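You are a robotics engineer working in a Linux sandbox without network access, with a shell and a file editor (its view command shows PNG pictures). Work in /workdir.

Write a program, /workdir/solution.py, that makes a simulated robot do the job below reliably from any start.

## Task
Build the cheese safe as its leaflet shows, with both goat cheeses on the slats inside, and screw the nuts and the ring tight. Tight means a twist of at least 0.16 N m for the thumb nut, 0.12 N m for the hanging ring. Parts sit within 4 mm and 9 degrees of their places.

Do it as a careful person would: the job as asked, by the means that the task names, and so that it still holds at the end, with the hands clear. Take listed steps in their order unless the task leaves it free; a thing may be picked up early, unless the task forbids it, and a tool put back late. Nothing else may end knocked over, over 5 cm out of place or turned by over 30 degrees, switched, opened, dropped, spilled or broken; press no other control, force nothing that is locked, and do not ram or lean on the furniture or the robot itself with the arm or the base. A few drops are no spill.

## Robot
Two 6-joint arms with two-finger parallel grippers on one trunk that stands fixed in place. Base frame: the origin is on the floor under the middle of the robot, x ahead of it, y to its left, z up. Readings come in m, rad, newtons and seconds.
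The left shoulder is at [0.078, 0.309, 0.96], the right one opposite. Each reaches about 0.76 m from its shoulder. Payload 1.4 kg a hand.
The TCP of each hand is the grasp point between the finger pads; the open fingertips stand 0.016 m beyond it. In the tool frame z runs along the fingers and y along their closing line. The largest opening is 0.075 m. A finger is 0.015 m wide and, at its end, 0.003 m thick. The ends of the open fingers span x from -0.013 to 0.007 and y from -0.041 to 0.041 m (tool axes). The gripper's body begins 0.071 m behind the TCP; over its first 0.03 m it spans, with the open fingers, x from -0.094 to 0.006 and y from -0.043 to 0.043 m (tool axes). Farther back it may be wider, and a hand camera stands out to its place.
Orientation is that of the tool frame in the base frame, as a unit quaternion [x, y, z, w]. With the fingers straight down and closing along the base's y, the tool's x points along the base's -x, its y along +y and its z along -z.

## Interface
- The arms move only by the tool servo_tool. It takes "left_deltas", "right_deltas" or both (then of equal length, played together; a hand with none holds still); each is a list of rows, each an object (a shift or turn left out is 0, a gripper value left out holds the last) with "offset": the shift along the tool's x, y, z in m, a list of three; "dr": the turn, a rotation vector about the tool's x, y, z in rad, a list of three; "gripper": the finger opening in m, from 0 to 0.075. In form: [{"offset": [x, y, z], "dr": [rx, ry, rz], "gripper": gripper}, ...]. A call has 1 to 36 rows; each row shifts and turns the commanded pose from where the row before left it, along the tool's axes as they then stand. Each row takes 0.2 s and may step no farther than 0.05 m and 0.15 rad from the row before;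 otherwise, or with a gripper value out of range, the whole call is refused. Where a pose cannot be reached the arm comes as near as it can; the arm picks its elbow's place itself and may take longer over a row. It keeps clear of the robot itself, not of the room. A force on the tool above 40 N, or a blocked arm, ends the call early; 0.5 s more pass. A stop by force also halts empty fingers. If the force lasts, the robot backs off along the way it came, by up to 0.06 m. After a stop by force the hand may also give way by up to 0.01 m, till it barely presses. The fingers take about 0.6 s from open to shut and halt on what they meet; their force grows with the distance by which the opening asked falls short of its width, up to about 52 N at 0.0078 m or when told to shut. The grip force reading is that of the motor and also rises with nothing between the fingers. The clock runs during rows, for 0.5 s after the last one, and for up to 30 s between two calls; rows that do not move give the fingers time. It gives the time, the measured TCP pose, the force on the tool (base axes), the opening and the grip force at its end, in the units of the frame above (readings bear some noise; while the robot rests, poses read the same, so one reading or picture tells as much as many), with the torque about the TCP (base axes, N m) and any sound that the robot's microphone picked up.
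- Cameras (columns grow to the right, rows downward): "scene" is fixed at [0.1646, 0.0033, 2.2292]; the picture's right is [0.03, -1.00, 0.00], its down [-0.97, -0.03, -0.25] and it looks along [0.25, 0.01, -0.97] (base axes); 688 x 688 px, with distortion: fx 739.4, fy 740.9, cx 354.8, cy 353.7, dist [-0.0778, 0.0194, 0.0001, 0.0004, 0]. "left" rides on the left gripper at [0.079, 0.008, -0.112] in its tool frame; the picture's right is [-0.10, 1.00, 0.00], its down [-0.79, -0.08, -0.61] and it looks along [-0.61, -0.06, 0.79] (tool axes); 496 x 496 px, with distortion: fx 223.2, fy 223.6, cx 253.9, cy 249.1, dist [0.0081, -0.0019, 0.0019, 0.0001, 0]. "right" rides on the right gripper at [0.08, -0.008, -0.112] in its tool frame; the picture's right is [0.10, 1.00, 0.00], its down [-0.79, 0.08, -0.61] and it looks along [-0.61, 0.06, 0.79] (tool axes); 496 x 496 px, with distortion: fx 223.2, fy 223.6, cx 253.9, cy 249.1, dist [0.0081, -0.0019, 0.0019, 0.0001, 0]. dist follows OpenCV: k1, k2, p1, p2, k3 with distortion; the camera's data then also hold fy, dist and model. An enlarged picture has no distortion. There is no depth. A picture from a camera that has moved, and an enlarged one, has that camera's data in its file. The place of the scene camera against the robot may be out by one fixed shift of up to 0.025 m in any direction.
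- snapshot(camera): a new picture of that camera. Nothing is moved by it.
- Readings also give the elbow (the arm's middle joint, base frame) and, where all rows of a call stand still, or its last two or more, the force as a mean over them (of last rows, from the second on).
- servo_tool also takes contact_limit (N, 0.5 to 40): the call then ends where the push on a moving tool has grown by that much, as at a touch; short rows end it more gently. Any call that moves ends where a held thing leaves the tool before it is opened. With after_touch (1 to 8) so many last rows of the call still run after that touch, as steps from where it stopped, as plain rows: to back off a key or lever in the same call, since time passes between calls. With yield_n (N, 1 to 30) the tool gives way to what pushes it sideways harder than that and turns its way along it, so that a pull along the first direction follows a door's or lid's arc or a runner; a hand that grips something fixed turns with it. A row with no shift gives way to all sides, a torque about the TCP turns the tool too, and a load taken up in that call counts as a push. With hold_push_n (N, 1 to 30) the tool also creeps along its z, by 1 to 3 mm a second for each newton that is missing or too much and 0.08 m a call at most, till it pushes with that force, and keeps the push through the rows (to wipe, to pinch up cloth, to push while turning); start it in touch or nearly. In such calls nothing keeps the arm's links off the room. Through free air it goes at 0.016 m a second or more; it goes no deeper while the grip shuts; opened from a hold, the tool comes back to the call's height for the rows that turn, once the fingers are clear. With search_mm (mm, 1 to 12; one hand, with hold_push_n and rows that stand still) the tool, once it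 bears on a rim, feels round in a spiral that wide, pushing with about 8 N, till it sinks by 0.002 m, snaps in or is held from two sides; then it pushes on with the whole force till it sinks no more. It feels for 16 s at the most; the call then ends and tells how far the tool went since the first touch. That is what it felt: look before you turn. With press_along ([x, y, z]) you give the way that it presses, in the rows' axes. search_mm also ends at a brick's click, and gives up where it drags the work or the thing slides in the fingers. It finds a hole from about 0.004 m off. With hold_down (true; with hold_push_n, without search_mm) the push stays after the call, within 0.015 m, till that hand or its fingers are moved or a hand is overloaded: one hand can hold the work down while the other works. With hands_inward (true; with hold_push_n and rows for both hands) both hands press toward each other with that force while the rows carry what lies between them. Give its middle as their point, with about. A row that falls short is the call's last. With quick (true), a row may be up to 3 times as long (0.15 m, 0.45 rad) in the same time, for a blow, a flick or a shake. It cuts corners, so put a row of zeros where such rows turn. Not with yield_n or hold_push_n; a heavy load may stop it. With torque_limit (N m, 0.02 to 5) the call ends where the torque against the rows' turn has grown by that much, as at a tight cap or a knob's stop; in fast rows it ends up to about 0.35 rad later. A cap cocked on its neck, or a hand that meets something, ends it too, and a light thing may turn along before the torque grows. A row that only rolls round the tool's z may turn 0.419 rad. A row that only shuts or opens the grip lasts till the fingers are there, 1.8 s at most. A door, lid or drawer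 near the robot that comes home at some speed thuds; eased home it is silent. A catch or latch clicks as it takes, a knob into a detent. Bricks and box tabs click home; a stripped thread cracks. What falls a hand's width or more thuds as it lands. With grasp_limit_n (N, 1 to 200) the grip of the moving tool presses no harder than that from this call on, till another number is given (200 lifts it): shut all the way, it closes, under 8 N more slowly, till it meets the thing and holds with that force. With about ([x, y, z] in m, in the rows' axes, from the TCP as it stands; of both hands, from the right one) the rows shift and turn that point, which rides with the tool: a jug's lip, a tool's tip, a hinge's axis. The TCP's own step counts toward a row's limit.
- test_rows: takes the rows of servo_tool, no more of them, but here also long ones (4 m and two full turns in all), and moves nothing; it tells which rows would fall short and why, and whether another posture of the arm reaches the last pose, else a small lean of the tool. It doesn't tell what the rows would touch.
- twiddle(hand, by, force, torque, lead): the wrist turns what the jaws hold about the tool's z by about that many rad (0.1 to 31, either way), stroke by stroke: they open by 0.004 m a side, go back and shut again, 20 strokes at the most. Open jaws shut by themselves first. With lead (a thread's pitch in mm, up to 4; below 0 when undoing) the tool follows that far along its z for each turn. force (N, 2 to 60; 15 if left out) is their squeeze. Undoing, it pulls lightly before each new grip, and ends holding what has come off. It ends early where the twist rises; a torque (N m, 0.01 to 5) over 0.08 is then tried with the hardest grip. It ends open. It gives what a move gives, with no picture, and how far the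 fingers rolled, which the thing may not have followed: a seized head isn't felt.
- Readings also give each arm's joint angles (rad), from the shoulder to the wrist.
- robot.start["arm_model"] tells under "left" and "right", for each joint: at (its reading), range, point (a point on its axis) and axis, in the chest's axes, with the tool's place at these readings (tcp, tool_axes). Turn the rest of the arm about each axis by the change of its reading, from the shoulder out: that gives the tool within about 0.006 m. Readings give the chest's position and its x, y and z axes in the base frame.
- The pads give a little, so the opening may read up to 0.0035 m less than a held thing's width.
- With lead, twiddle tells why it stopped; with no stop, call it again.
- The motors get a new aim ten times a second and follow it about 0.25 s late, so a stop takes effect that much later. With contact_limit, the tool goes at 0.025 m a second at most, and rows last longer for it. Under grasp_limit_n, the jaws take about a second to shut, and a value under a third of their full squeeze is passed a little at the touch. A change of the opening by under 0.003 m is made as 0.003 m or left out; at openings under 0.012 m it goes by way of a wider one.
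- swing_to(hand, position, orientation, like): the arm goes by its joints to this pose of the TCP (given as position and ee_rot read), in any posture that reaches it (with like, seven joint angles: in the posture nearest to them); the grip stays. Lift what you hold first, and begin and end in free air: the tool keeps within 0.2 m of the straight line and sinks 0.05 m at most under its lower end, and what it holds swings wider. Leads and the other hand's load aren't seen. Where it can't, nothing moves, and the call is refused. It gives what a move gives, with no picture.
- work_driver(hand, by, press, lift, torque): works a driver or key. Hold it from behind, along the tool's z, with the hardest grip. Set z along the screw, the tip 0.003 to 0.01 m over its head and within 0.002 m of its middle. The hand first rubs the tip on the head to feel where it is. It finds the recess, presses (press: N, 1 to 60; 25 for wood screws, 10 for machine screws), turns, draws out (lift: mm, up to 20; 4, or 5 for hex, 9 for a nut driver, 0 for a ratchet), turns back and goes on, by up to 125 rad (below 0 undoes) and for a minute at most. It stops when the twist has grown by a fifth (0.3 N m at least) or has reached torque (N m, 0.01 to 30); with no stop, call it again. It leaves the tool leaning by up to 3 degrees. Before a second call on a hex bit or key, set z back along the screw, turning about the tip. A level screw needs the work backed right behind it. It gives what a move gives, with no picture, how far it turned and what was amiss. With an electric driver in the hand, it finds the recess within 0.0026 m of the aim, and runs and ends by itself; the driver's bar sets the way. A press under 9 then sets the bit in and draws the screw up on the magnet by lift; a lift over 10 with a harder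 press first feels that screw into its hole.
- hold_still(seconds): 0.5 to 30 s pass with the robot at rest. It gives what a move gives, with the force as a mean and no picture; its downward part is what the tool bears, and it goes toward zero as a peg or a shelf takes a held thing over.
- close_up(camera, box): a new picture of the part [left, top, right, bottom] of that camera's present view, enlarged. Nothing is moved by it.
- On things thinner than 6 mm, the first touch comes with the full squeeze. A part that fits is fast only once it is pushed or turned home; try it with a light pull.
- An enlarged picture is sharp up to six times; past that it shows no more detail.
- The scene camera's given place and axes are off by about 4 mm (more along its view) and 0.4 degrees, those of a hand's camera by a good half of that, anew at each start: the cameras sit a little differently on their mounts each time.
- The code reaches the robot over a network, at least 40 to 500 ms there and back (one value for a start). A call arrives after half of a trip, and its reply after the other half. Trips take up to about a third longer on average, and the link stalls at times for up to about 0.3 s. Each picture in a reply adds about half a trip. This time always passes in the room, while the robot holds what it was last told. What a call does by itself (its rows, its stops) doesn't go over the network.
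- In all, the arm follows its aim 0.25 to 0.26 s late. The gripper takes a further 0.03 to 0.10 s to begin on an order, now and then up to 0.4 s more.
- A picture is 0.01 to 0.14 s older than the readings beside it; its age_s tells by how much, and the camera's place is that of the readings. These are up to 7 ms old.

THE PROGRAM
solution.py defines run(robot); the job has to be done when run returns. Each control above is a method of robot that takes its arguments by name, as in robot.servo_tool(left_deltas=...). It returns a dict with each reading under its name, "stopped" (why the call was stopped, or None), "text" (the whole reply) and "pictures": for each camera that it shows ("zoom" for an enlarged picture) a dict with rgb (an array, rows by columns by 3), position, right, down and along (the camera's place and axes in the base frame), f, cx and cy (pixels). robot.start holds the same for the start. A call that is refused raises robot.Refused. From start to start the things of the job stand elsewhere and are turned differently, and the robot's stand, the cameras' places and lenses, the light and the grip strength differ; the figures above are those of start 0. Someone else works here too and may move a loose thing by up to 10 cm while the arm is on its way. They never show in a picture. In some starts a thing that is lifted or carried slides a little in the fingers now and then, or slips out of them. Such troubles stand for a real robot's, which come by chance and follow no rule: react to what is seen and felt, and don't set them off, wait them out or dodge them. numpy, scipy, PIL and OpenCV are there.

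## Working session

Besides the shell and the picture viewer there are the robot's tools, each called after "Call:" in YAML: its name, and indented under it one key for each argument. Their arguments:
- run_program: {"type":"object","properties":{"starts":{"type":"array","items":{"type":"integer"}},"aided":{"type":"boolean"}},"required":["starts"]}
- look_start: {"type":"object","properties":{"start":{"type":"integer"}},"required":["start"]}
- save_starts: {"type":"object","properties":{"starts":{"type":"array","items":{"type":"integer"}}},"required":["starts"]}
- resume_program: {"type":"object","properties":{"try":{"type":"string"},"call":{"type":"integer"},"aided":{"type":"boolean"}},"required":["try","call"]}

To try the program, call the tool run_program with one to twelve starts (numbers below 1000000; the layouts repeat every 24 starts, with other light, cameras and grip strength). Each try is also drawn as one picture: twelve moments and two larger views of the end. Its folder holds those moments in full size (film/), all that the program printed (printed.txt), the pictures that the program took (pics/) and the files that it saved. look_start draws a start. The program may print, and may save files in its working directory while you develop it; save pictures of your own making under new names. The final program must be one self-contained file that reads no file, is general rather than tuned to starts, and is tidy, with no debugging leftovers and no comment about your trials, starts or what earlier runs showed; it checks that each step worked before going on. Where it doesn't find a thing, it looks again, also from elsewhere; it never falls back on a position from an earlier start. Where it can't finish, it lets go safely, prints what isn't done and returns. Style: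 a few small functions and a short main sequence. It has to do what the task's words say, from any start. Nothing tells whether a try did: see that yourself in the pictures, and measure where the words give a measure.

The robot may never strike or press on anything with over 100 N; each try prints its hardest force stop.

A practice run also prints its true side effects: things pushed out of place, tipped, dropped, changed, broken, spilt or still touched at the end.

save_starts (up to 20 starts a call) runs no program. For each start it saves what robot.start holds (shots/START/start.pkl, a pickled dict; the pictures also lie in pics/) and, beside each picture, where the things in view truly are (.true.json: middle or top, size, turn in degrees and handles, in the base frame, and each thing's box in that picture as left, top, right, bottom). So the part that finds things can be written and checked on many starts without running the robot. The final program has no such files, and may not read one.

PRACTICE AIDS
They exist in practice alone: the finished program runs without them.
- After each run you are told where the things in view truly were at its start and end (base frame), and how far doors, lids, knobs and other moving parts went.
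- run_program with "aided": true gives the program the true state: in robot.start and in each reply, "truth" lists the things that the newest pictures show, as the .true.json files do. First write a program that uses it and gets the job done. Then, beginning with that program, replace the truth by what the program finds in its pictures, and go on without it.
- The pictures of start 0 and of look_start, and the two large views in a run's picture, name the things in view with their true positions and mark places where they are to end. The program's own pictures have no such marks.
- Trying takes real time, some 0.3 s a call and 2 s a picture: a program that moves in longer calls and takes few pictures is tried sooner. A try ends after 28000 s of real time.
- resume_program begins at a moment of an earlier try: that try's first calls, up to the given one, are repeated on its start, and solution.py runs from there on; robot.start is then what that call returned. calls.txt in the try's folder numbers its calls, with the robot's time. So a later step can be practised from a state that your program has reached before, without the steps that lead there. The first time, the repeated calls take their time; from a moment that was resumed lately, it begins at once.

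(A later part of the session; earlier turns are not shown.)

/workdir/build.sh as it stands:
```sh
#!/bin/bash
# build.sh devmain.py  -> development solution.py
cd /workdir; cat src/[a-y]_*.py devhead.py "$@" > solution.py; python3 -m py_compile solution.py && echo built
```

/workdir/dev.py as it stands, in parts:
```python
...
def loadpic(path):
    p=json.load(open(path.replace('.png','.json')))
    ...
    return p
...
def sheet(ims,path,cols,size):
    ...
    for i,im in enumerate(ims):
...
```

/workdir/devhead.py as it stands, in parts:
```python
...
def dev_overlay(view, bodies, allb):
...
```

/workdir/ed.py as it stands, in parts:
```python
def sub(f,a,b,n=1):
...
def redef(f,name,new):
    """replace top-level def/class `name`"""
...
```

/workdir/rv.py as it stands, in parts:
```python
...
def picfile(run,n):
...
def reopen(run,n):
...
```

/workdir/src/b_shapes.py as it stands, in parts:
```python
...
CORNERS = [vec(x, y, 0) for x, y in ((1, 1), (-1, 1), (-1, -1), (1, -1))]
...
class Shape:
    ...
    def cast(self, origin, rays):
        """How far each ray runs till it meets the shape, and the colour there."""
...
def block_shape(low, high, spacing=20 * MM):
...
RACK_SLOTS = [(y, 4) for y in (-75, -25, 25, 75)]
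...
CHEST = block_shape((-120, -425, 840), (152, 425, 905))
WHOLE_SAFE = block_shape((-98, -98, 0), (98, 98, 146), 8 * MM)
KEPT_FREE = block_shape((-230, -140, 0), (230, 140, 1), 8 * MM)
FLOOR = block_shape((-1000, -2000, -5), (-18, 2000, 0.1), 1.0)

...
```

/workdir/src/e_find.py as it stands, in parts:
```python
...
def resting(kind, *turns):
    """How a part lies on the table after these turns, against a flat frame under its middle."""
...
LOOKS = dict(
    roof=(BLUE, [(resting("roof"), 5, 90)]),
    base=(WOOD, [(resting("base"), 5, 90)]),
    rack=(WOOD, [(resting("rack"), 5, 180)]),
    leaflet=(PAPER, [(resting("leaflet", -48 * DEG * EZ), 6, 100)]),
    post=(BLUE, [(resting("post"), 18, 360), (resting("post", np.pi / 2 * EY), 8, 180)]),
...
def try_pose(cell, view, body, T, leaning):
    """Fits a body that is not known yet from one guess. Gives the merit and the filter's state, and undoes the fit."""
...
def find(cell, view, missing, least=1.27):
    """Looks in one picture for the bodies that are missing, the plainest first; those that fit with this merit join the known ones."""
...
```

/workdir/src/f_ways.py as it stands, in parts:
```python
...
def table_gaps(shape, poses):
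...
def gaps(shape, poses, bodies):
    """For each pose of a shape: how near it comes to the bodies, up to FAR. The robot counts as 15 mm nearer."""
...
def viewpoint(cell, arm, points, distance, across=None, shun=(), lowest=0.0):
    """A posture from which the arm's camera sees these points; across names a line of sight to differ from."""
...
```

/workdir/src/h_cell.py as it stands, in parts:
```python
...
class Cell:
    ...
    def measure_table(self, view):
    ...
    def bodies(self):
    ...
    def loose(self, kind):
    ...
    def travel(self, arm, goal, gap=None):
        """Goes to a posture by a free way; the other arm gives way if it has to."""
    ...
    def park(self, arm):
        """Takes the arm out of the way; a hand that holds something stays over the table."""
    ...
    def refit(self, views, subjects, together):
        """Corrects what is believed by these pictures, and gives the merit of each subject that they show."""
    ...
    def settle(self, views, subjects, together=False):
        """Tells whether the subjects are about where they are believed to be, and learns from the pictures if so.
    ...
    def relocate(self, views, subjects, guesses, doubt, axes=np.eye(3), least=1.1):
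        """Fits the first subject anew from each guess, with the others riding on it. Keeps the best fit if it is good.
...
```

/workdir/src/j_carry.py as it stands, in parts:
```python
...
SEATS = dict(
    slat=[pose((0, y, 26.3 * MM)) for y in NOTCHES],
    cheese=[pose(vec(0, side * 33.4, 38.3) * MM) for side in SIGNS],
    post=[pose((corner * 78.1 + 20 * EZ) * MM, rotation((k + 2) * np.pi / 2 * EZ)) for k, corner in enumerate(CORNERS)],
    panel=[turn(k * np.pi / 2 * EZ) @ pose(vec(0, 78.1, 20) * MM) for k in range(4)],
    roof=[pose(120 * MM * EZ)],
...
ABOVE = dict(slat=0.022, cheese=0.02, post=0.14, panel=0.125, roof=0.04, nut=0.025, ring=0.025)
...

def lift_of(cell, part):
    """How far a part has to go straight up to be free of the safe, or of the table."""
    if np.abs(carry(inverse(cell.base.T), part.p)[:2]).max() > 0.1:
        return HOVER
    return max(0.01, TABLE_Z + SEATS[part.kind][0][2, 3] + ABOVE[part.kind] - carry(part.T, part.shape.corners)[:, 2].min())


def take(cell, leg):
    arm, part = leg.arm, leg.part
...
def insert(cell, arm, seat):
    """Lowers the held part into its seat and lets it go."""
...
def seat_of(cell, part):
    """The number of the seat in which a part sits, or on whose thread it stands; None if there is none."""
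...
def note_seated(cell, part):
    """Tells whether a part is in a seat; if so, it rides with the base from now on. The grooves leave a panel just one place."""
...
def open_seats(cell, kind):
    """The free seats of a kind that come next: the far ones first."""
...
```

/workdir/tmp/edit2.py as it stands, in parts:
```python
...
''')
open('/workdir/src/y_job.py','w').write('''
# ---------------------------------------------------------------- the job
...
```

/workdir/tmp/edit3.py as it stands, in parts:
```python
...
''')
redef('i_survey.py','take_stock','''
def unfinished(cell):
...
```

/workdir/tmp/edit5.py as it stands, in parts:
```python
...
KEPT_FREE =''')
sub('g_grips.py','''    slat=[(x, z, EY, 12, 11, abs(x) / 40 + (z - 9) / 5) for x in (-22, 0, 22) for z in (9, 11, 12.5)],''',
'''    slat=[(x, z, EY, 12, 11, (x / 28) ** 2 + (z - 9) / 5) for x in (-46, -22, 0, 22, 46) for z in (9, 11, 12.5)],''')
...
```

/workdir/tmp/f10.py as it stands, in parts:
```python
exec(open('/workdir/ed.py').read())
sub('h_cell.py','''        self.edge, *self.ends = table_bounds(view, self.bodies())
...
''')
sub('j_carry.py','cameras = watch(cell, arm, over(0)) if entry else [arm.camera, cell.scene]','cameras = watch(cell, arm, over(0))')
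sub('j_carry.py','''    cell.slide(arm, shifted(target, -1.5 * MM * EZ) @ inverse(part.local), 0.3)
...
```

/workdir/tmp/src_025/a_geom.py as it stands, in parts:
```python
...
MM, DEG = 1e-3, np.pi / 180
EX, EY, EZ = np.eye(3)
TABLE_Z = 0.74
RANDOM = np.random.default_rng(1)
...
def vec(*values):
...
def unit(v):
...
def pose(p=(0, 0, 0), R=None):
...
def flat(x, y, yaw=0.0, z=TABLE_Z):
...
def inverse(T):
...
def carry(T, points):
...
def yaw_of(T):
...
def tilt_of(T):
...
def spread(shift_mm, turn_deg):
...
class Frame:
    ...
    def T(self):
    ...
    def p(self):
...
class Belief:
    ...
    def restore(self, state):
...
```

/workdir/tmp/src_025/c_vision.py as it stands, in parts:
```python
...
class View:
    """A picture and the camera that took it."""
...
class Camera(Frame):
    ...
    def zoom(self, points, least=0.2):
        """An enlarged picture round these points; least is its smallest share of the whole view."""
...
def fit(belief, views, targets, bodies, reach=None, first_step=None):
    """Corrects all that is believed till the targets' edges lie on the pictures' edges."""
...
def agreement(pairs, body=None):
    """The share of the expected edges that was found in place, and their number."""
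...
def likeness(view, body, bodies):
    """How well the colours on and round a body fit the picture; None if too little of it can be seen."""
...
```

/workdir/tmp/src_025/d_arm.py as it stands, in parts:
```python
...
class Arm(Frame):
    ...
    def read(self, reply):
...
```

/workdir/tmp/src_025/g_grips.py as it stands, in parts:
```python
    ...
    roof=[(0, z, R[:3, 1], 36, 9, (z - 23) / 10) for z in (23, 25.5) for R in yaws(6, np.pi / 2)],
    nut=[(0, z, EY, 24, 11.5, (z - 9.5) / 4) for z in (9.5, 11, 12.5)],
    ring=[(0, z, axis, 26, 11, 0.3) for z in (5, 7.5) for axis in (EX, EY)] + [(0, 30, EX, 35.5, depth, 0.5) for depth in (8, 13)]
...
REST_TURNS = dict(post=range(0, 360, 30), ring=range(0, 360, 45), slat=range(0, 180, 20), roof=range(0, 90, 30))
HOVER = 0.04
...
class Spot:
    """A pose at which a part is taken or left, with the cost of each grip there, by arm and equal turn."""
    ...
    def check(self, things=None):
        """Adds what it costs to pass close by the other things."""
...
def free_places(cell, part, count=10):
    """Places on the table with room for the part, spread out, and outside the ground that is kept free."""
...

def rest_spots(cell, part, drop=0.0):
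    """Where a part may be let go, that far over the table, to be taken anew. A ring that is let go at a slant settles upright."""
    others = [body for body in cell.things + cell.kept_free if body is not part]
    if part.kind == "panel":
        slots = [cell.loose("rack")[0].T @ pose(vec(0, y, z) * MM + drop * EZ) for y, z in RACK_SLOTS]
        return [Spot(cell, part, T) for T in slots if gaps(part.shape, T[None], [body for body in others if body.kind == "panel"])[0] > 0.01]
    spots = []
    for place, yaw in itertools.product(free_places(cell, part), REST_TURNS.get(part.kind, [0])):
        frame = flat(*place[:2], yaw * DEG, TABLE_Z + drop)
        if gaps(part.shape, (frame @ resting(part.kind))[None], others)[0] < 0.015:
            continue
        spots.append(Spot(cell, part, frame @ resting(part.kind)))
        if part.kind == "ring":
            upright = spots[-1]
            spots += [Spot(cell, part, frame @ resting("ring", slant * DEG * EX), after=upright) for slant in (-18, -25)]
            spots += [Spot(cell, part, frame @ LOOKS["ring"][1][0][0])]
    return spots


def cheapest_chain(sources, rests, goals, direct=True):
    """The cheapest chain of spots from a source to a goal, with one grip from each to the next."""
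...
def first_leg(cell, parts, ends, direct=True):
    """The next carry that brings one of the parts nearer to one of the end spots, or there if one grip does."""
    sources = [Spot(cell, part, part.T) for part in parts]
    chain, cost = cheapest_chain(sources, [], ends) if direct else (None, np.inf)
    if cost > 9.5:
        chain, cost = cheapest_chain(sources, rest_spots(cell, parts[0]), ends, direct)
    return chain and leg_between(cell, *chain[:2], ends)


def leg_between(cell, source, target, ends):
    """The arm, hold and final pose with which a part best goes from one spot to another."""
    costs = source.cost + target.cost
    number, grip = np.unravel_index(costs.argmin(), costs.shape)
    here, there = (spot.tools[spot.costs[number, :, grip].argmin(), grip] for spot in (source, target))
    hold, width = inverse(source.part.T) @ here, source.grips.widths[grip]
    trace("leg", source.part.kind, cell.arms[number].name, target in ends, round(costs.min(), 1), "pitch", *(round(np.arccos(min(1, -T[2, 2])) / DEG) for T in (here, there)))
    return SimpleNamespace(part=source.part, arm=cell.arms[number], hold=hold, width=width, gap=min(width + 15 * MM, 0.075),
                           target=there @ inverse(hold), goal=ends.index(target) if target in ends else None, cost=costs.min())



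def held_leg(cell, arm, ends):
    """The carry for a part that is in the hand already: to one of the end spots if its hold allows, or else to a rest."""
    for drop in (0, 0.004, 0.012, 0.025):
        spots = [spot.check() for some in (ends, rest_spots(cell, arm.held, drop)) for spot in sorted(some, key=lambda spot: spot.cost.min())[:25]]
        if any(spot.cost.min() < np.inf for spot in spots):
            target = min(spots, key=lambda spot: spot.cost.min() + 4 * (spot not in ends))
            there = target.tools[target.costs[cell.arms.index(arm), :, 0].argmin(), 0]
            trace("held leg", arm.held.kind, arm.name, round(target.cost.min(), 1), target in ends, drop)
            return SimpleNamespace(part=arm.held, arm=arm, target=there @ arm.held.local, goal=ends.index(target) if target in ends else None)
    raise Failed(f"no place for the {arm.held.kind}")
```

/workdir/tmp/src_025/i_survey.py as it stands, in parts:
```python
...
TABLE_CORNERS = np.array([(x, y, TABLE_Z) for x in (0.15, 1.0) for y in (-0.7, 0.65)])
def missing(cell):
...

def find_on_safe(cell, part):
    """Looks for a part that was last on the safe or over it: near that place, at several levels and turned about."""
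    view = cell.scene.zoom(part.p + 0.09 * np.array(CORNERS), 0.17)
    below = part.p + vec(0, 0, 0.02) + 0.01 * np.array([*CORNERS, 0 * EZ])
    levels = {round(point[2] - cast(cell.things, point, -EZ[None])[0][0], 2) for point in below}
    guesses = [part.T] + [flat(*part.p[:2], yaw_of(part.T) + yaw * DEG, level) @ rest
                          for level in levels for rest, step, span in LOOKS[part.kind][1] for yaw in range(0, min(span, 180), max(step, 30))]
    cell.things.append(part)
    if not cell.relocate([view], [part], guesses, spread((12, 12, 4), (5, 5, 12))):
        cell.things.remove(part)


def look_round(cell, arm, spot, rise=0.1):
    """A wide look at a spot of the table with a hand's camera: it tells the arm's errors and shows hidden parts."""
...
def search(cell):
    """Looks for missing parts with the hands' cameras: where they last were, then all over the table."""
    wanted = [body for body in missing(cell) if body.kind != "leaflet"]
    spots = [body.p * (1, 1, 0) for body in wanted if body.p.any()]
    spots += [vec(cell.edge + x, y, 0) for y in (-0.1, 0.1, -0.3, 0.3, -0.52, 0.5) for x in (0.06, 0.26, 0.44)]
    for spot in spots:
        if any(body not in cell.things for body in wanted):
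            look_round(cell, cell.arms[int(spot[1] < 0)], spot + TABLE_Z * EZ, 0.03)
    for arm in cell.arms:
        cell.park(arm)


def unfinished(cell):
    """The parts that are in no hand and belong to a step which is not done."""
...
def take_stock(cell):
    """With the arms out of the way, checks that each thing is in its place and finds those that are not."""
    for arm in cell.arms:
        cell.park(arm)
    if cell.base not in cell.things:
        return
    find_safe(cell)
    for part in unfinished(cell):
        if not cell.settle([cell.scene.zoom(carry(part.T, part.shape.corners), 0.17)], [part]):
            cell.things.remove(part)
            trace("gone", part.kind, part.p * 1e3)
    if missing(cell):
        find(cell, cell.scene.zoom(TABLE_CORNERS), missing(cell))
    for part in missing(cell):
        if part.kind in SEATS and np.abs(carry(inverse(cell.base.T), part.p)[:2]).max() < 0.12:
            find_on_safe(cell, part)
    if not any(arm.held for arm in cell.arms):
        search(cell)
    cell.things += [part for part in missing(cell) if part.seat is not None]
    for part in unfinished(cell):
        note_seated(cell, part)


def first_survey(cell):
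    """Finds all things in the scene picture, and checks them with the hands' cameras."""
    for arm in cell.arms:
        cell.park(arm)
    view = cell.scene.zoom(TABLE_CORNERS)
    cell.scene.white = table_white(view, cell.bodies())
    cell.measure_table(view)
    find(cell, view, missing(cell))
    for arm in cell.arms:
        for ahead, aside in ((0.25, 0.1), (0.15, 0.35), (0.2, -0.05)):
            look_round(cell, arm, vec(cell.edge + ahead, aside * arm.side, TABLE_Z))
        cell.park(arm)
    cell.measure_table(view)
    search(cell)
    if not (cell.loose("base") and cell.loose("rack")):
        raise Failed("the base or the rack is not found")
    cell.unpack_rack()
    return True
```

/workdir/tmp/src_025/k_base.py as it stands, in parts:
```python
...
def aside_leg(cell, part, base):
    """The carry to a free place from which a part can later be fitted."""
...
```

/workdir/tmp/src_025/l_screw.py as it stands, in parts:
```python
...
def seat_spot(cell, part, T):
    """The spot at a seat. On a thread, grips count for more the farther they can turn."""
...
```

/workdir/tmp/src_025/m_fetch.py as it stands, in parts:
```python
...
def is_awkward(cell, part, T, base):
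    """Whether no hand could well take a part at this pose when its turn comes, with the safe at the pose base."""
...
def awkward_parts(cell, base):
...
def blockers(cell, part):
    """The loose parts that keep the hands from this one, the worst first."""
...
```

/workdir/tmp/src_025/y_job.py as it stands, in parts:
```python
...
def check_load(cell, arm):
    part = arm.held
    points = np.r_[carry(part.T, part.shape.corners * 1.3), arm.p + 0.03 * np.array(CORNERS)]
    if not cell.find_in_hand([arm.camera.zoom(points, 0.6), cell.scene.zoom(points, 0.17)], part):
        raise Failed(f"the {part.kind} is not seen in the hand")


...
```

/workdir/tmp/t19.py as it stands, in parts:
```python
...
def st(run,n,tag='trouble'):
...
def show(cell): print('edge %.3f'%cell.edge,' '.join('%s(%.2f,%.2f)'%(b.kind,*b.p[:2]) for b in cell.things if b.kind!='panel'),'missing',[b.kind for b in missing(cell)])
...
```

```bash
cd /workdir; export OMP_NUM_THREADS=1 OPENBLAS_NUM_THREADS=1; cat > tmp/f11.py <<'E'
exec(open('/workdir/ed.py').read())
redef('g_grips.py','rest_spots','''
def rest_spots(cell, part, drop=0.0, sideways=False):
    """Where a part may be let go, that far over the table, to be taken anew. A ring that is let go at a slant settles upright."""
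    others = [body for body in cell.things + cell.kept_free if body is not part]
    if part.kind == "panel":
        slots = [cell.loose("rack")[0].T @ pose(vec(0, y, z) * MM + drop * EZ) for y, z in RACK_SLOTS]
        return [Spot(cell, part, T) for T in slots if gaps(part.shape, T[None], [body for body in others if body.kind == "panel"])[0] > 0.01]
    rests = [(resting(part.kind), yaw) for yaw in REST_TURNS.get(part.kind, [0])]
    if sideways and part.kind in ("post", "cheese", "nut"):
        rests += [(resting(part.kind, np.pi / 2 * EY), yaw) for yaw in range(0, 360, 45)]
    spots = []
    for place, (rest, yaw) in itertools.product(free_places(cell, part), rests):
        frame = flat(*place[:2], yaw * DEG, TABLE_Z + drop)
        if gaps(part.shape, (frame @ rest)[None], others)[0] < 0.015:
            continue
        spots.append(Spot(cell, part, frame @ rest))
        if part.kind == "ring":
            upright = spots[-1]
            spots += [Spot(cell, part, frame @ resting("ring", slant * DEG * EX), after=upright) for slant in (-18, -25)]
            spots += [Spot(cell, part, frame @ LOOKS["ring"][1][0][0])]
    return spots
''')
sub('g_grips.py','''        chain, cost = cheapest_chain(sources, rest_spots(cell, parts[0]), ends, direct)
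''','''        overturned = all(part.kind == "nut" and tilt_of(part.T) > 2 for part in parts)
        chain, cost = cheapest_chain(sources, rest_spots(cell, parts[0], sideways=overturned), ends, direct)
''')
sub('g_grips.py','''    for drop in (0, 0.004, 0.012, 0.025):
        spots = [spot.check() for some in (ends, rest_spots(cell, arm.held, drop))''','''    for drop, sideways in ((0, False), (0.004, False), (0, True), (0.012, True), (0.025, True)):
        spots = [spot.check() for some in (ends, rest_spots(cell, arm.held, drop, sideways))''')
sub('g_grips.py','costs.min())\n\n\n\ndef held','costs.min())\n\n\ndef held')
redef('j_carry.py','lift_of','''
def lift_of(cell, part):
    """How far a part has to go straight up to be free of the safe, or of the table."""
    height = table_gaps(part.shape, part.T)
    if np.abs(carry(inverse(cell.base.T), part.p)[:2]).max() > 0.1:
        return np.clip(2 * HOVER - height, 0, HOVER)
    return max(0, SEATS[part.kind][0][2, 3] + ABOVE[part.kind] - height)
''')
redef('i_survey.py','find_on_safe','''
def ways_to_lie(part, place, level):
    return [flat(*place[:2], yaw_of(part.T) + yaw * DEG, level) @ rest for rest, step, span in LOOKS[part.kind][1] for yaw in range(0, span, max(step, 45))]


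def find_on_table(cell):
    find(cell, cell.scene.zoom(TABLE_CORNERS), missing(cell), 1.08)


def find_on_safe(cell):
    """Looks for the parts that were last on the safe or over it: near that place, at several levels and turned about."""
    for part in missing(cell):
        if part.kind in SEATS and np.abs(carry(inverse(cell.base.T), part.p)[:2]).max() < 0.12:
            view = cell.scene.zoom(part.p + 0.09 * np.array(CORNERS), 0.17)
            below = part.p + vec(0, 0, 0.02) + 0.01 * np.array([*CORNERS, 0 * EZ])
            levels = {round(point[2] - cast(cell.things, point, -EZ[None])[0][0], 2) for point in below}
            guesses = [part.T] + [T for level in levels for T in ways_to_lie(part, part.p, level)]
            cell.things.append(part)
            if not cell.relocate([view], [part], guesses, spread((12, 12, 4), (5, 5, 12))):
                cell.things.remove(part)


def inspect(cell, part):
    """Finds out by a look from the side how a part lies that has turned up. Tells whether it is there at all."""
    middle, cameras = carry(part.T, part.shape.middle), [cell.scene]
    points = middle + (part.shape.reach + 0.01) * unit(RANDOM.normal(size=(30, 3)) * (1, 1, 0.5))
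    for arm in sorted(cell.arms, key=lambda arm: -arm.side * middle[1]):
        posture = None if arm.held else viewpoint(cell, arm, np.maximum(points, (-9, -9, middle[2])), 0.18 + part.shape.reach, middle - cell.scene.p)
        if posture is not None and len(cameras) == 1:
            cell.travel(arm, posture)
            cameras.insert(0, arm.camera)
    views, part.merit = [camera.zoom(points, 0.17 if camera is cell.scene else 0.3) for camera in cameras], 0
    if cell.settle(views, [part]) and part.merit > 1.45 and part.kind != "nut":
        return True
    guesses = [part.T] + ways_to_lie(part, middle, TABLE_Z + max(table_gaps(part.shape, part.T), 0))
    return cell.relocate(views, [part], guesses, spread((6, 6, 2), (4, 4, 15)), least=1.22)
''')
sub('i_survey.py','''        if any(body not in cell.things for body in wanted):
            look_round(cell, cell.arms[int(spot[1] < 0)], spot + TABLE_Z * EZ, 0.03)
    for arm in cell.arms:
        cell.park(arm)
''','''        if any(body not in cell.things for body in wanted) and not any(arm.held for arm in cell.arms):
            look_round(cell, cell.arms[int(spot[1] < 0)], spot + TABLE_Z * EZ, 0.03)


def find_missing(cell):
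    """Tries one way after another to find what is missing, and inspects each loose part that turns up."""
    for way in (find_on_table, find_on_safe, search):
        if wanted := missing(cell):
            way(cell)
        for part in [part for part in wanted if part in cell.things and part.kind in SEATS and seat_of(cell, part) is None]:
            if not inspect(cell, part):
                cell.things.remove(part)
        for arm in cell.arms:
            cell.park(arm)
''')
sub('i_survey.py','''    if missing(cell):
        find(cell, cell.scene.zoom(TABLE_CORNERS), missing(cell))
    for part in missing(cell):
        if part.kind in SEATS and np.abs(carry(inverse(cell.base.T), part.p)[:2]).max() < 0.12:
            find_on_safe(cell, part)
    if not any(arm.held for arm in cell.arms):
        search(cell)
''','''    find_missing(cell)
''')
sub('i_survey.py','''        if not cell.settle([cell.scene.zoom(carry(part.T, part.shape.corners), 0.17)], [part]):''','''        if not (part.merit and cell.settle([cell.scene.zoom(carry(part.T, part.shape.corners), 0.17)], [part])):''')
sub('i_survey.py','''    cell.measure_table(view)
    search(cell)
''','''    cell.measure_table(view)
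    find_missing(cell)
''')
E
python3 tmp/f11.py; sed -n 1,140p src/i_survey.py | grep -n "merit"; grep -n "merit" src/*.py | grep -v "^src/[ic]"
```

```text
51:    views, part.merit = [camera.zoom(points, 0.17 if camera is cell.scene else 0.3) for camera in cameras], 0
52:    if cell.settle(views, [part]) and part.merit > 1.45 and part.kind != "nut":
109:        if not (part.merit and cell.settle([cell.scene.zoom(carry(part.T, part.shape.corners), 0.17)], [part])):
src/b_shapes.py:269:        self.merit, self.grooves, self.turns, self.tight = 2.0, np.zeros(4), 0.0, False
src/e_find.py:104:    """Fits a body that is not known yet from one guess. Gives the merit and the filter's state, and undoes the fit."""
src/e_find.py:115:        results.append(((merit(pairs, [view], body, bodies) or 0) * stands_free(body, body.T, cell.things), belief.state()))
src/e_find.py:148:    """Looks in one picture for the bodies that are missing, the plainest first; those that fit with this merit join the known ones."""
src/g_grips.py:95:    merit = np.minimum(room - np.linalg.norm(half), 0.07) + 0.4 * np.minimum(inset, 0.1) - 0.12 * grid[:, 0] - 0.03 * np.abs(grid[:, 1])
src/g_grips.py:96:    merit[(room < 0.025 + half.min()) | (inset < 0.04 + half.max())] = -np.inf
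src/g_grips.py:98:    while len(places) < count and merit.max() > -np.inf:
src/g_grips.py:99:        places.append(grid[merit.argmax()])
src/g_grips.py:100:        merit[np.linalg.norm(grid - places[-1], axis=1) < 0.075] = -np.inf
src/h_cell.py:121:        """Corrects what is believed by these pictures, and gives the merit of each subject that they show."""
src/h_cell.py:130:        scores = {body: merit(pairs, views, body, bodies) for body in subjects}
src/h_cell.py:140:        for body in [body for body in scores if scores[body] < body.merit - 0.12 and not together]:
src/h_cell.py:157:            body.merit = score
src/h_cell.py:190:            views, usual = [camera.zoom(points, 0.17 if camera is self.scene else 0.45) for camera in cameras], min(part.merit - 0.1, 1.45)
src/h_cell.py:192:            if held and (part.merit < usual or not fits) and self.find_in_hand(views, part, max(fits * part.merit + 0.08, 1.2)):
src/h_cell.py:194:            if fits and (part.merit > 1.12 or not held):
src/h_cell.py:198:        part.merit = 0
src/j_carry.py:57:    arm.held, arm.width, part.merit = part, leg.width, 2.0
src/j_carry.py:117:    part.merit = 2.0
src/j_carry.py:153:    part.merit = 2.0
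```

```bash
cd /workdir; export OMP_NUM_THREADS=1 OPENBLAS_NUM_THREADS=1; cat > tmp/f12.py <<'E'
exec(open('/workdir/ed.py').read())
sub('i_survey.py','''    for part in unfinished(cell):
        note_seated(cell, part)
''','''    for part in unfinished(cell):
        part.merit = 2.0
        note_seated(cell, part)
''')
sub('y_job.py','''    part = arm.held
    points = np.r_''','''    part, arm.held.merit = arm.held, 2.0
    points = np.r_''')
E
python3 tmp/f12.py; cat > tmp/t26.py <<'E'
__name__='x'; exec(open('/workdir/tmp/t19.py').read())
cell=st('025_start71',898,'step'); show(cell)
nuts=cell.loose('nut'); print([n.p[:2] for n in nuts])
n=[n for n in nuts if n.p[0]>.2][0]; e=[n for n in nuts if n.p[0]<.2][0]
ends=[seat_spot(cell,n,cell.base.T@SEATS['nut'][k]) for k in open_seats(cell,'nut')]
TRACE.clear(); first_leg(cell,[e],ends); print('edge nut',TRACE[-1:])
for r in (1,2):
  for yaw in range(0,360,60) if r==1 else [0]:
    n.local=flat(.267,.079,yaw*DEG)@LOOKS['nut'][1][r][0]; TRACE.clear(); t=time.time()
    leg=first_leg(cell,[n],ends); print(r,yaw,TRACE[-1:], leg and round(tilt_of(leg.target)/DEG),round(time.time()-t))
E
python3 tmp/t26.py | sed 's/np.float64//g'
```

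```text
edge 0.165 roof(0.41,-0.21) base(0.41,-0.20) rack(0.46,-0.48) leaflet(0.74,-0.15) post(0.34,-0.13) post(0.49,-0.28) post(0.49,-0.13) post(0.34,-0.28) cheese(0.41,-0.17) cheese(0.41,-0.24) slat(0.41,-0.25) slat(0.41,-0.15) slat(0.42,-0.19) slat(0.42,-0.22) nut(0.49,-0.13) nut(0.49,-0.28) ring(0.35,-0.37) nut(0.17,-0.06) nut(0.27,0.07) missing []
[array([ 0.2, -0.1]), array([0.3, 0.1])]
edge nut []
1 0 [('leg', 'nut', 'left', True, (4.2), 'pitch', 19, 71)] 1 0
1 60 [('leg', 'nut', 'left', True, (4.2), 'pitch', 30, 60)] 1 0
1 120 [] None 1
1 180 [] None 0
1 240 [] None 0
1 300 [('leg', 'nut', 'left', True, (4.2), 'pitch', 19, 71)] 1 0
2 0 [] None 1
```

```bash
cd /workdir; export OMP_NUM_THREADS=1 OPENBLAS_NUM_THREADS=1; cat > tmp/f13.py <<'E'
exec(open('/workdir/ed.py').read())
sub('g_grips.py','nut=[(0, z, EY, 24, 11.5, (z - 9.5) / 4) for z in (9.5, 11, 12.5)],','nut=[(0, z, EY, 24, 11.5, abs(z - 9.5) / 4) for z in (4, 9.5, 11, 12.5)],')
sub('g_grips.py','tilt_of(part.T) > 2 for part','tilt_of(part.T) > 1 for part')
E
python3 tmp/f13.py; python3 tmp/t26.py | sed 's/np.float64//g'; awk '($1>=30 && $1<=99)' runs/025_start71/log.txt | grep -v -E "look s|sent" | cut -c1-150
```

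```text
edge 0.165 roof(0.41,-0.21) base(0.41,-0.20) rack(0.46,-0.48) leaflet(0.74,-0.15) post(0.34,-0.13) post(0.49,-0.28) post(0.49,-0.13) post(0.34,-0.28) cheese(0.41,-0.17) cheese(0.41,-0.24) slat(0.41,-0.25) slat(0.41,-0.15) slat(0.42,-0.19) slat(0.42,-0.22) nut(0.49,-0.13) nut(0.49,-0.28) ring(0.35,-0.37) nut(0.17,-0.06) nut(0.27,0.07) missing []
[array([ 0.2, -0.1]), array([0.3, 0.1])]
edge nut []
1 0 [('leg', 'nut', 'left', True, (4.2), 'pitch', 19, 71)] 1 0
1 60 [('leg', 'nut', 'left', True, (4.2), 'pitch', 30, 60)] 1 0
1 120 [('leg', 'nut', 'left', False, (0.9), 'pitch', 0, 0)] 90 2
1 180 [('leg', 'nut', 'left', False, (1.3), 'pitch', 11, 11)] 90 2
1 240 [('leg', 'nut', 'left', False, (1.1), 'pitch', 0, 0)] 90 2
1 300 [('leg', 'nut', 'left', True, (4.2), 'pitch', 19, 71)] 1 0
2 0 [('leg', 'nut', 'left', False, (5.2), 'pitch', 41, 49)] 90 2
31 t45 r63 look l roof 1.78 base 1.53 rack 1.57 post 1.56 post 1.78 post 1.62 post 1.60 cheese 1.78
32 t45 r65 confirm nut 1.28
32 t45 r65 find nut 0.48
35 t57 r69 look r roof 1.78 base 1.49 rack -1.00 post -1.00 post -1.00 post -1.00 cheese 1.61 slat 1.62
37 t60 r71 look r roof 1.84 base 1.48 rack 1.48 post -1.00 post 1.86 post 1.55 post 1.56 cheese 1.55
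39 t64 r74 look r roof 1.77 base 1.45 rack 1.68 post -1.00 post 1.77 post 1.69 cheese 1.66 cheese 1.31
40 t70 r75 step first_survey ['slat']
40 t70 r75 step surveyed []
40 t70 r75 step bring_base ['slat']
40 t70 r83 leg slat left True 10 pitch 30 30
42 t83 r87 look l slat 1.66
42 t83 r87 line up [-2.7 -0.9  1.7  0.   0.1 -0.4]
44 t85 r89 look l slat 1.55
44 t85 r89 line up [ 2.7 -3.3  0.5  0.1  0.3 -0.1]
46 t86 r90 look l slat 1.58
46 t86 r90 line up [ 3.  -2.3  0.1  0.1  0.4  0. ]
52 t95 r97 look l+s slat 1.49 slat 1.52
52 t95 r98 look l+s slat 1.49 slat 1.51
52 t95 r99 look l+s slat 1.49 slat 1.52
52 t95 r99 line up [-1.4  4.1 -2.8  0.3  0.6 -0.4]
55 t100 r102 look l+s slat 1.46 slat 1.53
55 t100 r102 line up [-0.2  0.   1.5 -0.1  0.1  0.1]
58 t106 r105 held leg slat left 0.9 False 0
61 t114 r110 look l+s slat 1.67
65 t118 r112 look l slat 1.59
65 t118 r113 look l slat 1.61
78 t124 r127 shifted slat
83 t124 r135 gone nut [167.5 -57.6 740.2]
89 t124 r146 confirm nut 0.94
89 t124 r146 find nut 0.41
90 t124 r147 confirm nut 0
90 t124 r147 find nut 0.27
92 t141 r150 look r roof 1.69 base 1.48 post 1.67 post 1.55 cheese -1.00 cheese 1.48 slat 1.73 slat -1.00
93 t141 r154 confirm nut 0.92
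93 t141 r154 find nut 0.57
94 t141 r158 confirm nut 0.94
94 t141 r158 find nut 0.57
95 t141 r159 confirm nut 0
95 t141 r159 find nut 0.28
97 t149 r162 look r roof 1.76 base 1.49 post 1.72 post -1.00 post -1.00 cheese 1.77 cheese 1.52 slat 1.76
98 t149 r167 confirm nut 1.1
98 t149 r167 find nut 0.49
99 t156 r168 step fetch_awkward ['slat']
99 t156 r170 step fetch_awkward ['slat']
99 t156 r170 step laid out [ 414.7 -205.6  740. ]
99 t156 r171 leg slat right True 1.6 pitch 7 7
```

```bash
cd /workdir; export OMP_NUM_THREADS=1 OPENBLAS_NUM_THREADS=1; cat > tmp/t27.py <<'E'
__name__='x'; exec(open('/workdir/tmp/t19.py').read())
np.set_printoptions(precision=1)
for n in (40,99,271,639,898):
    cell=st('025_start71',n,'step'); e=min(cell.loose('nut'),key=lambda b:b.p[0])
    print(n,e.p*1e3,'edge',cell.edge,is_awkward(cell,e,e.T,cell.base.T),Spot(cell,e,e.T).check().cost.min(),Spot(cell,e,e.T).check([cell.base]).cost.min(),Spot(cell,e,e.T).rough.min())
s=Spot(cell,e,e.T).check(); 
for a,k in zip(*np.nonzero(np.isfinite(s.cost))): t=s.tools[s.costs[a,:,k].argmin(),k]; print(a,k,s.cost[a,k].round(1),np.arccos(-t[2,2])/DEG)
sheet([loadpic(picfile('025_start71',n))['rgb'] for n in (32,93,94,98)],'tmp/a.png',4,400)
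E
python3 tmp/t27.py | sed 's/np.float64//g' | head -30
```

```text
40 [167.4 -57.5 740.2] edge 0.16500000000000006 False inf 2.9341250525508467 0.7615687624536849
99 [166.4 -57.  740. ] edge 0.16500000000000006 False inf 3.052580725434553 0.7816582932888092
271 [165.9 -55.9 740.1] edge 0.16500000000000006 False 3.0255023714659153 3.0255023714659153 0.7763269302181023
639 [165.6 -55.2 740.2] edge 0.16500000000000006 True inf 3.146191177537045 0.7620317559045338
898 [165.5 -55.2 740.2] edge 0.16500000000000006 True inf 3.098065227953594 0.7577314676925679
```

View /workdir/tmp/a.png

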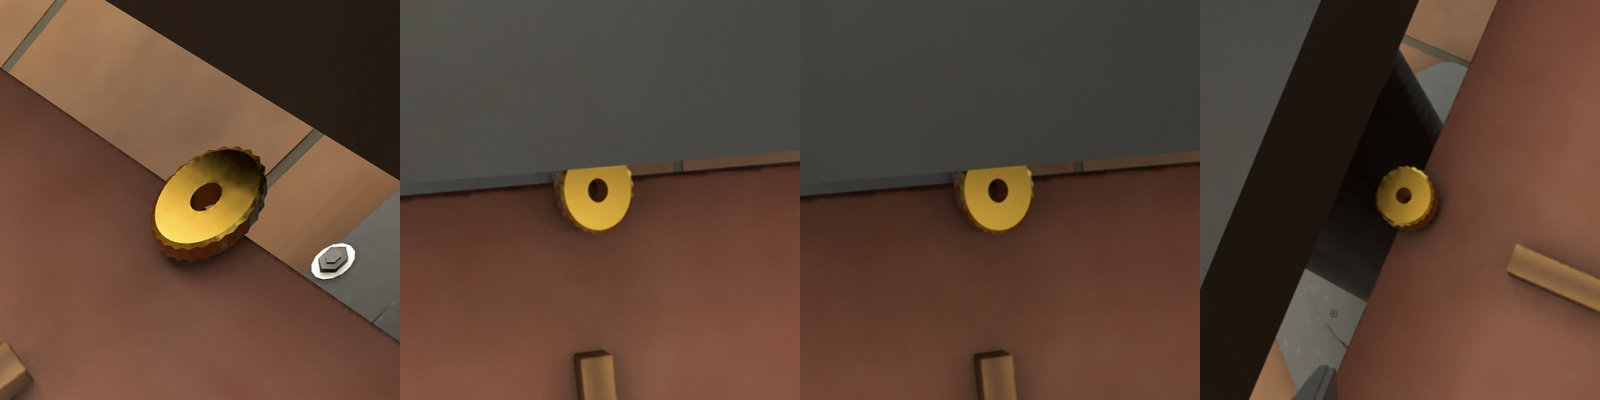

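```bash
cd /workdir; export OMP_NUM_THREADS=1 OPENBLAS_NUM_THREADS=1; cat > tmp/f14.py <<'E'
exec(open('/workdir/ed.py').read())
sub('b_shapes.py','WHOLE_SAFE = block_shape((-98, -98, 0), (98, 98, 146), 8 * MM)','WHOLE_SAFE = block_shape((-107, -107, 0), (107, 107, 152), 8 * MM)')
sub('b_shapes.py','(-18, 2000, 0.1)','(5, 2000, 0.1)')
E
python3 tmp/f14.py; cat > tmp/t27.py <<'E'
__name__='x'; exec(open('/workdir/tmp/t19.py').read())
np.set_printoptions(precision=1)
ims=[]
for pre,n in ((31,32),(92,93),(97,98)):
    cell,views,subs=reopen('025_start71',pre); cell.settle(views,subs,True)
    e=[b for b in missing(cell) if b.kind=='nut'][0]
    v=View(loadpic(picfile('025_start71',n)),views[0].camera)
    s,state=try_pose(cell,v,e,flat(.167,-.057),0); cell.belief.restore(state)
    b=cell.bodies()+[e]; pairs=fit(cell.belief,[v],[e],b,.002); print(n,s,agreement(pairs,e),likeness(v,e,b)); ims.append(dev_overlay(v,[e],b))
cell,views,subs=reopen('025_start71',657); print(cell.refit(views,subs,False).values())
sheet(ims,'tmp/a.png',3,496)
cell=st('025_start71',99,'step'); e=min(cell.loose('nut'),key=lambda b:b.p[0])
print([b.kind for b in awkward_parts(cell,cell.base.T)], aside_leg(cell,e,cell.base.T), [b.kind for b in blockers(cell,e)])
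E
python3 tmp/t27.py | sed 's/np.float64//g' | head -30
```

```text
32 1.51514208483473 ((0.6743781436561981), 71) 0.7981162563048481
93 1.3484868406182053 ((0.4941305236586554), 70) 0.8361097814942552
98 1.513161961519244 ((0.817220544339557), 71) 0.7340132855627274
dict_values([(1.3800233377225157)])
['nut'] None ['slat', 'nut', 'nut']
```

View /workdir/tmp/a.png

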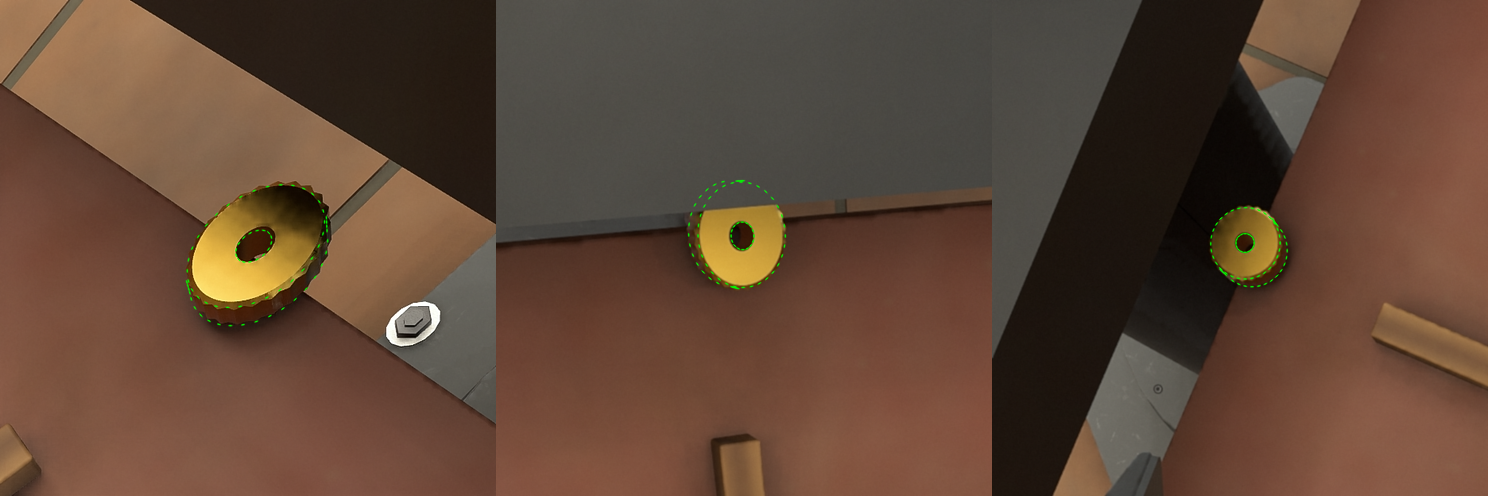

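```bash
cd /workdir; ./build.sh m1.py; python3 -c "import ast;ast.parse(open('solution.py').read())"
```

```text
built
```

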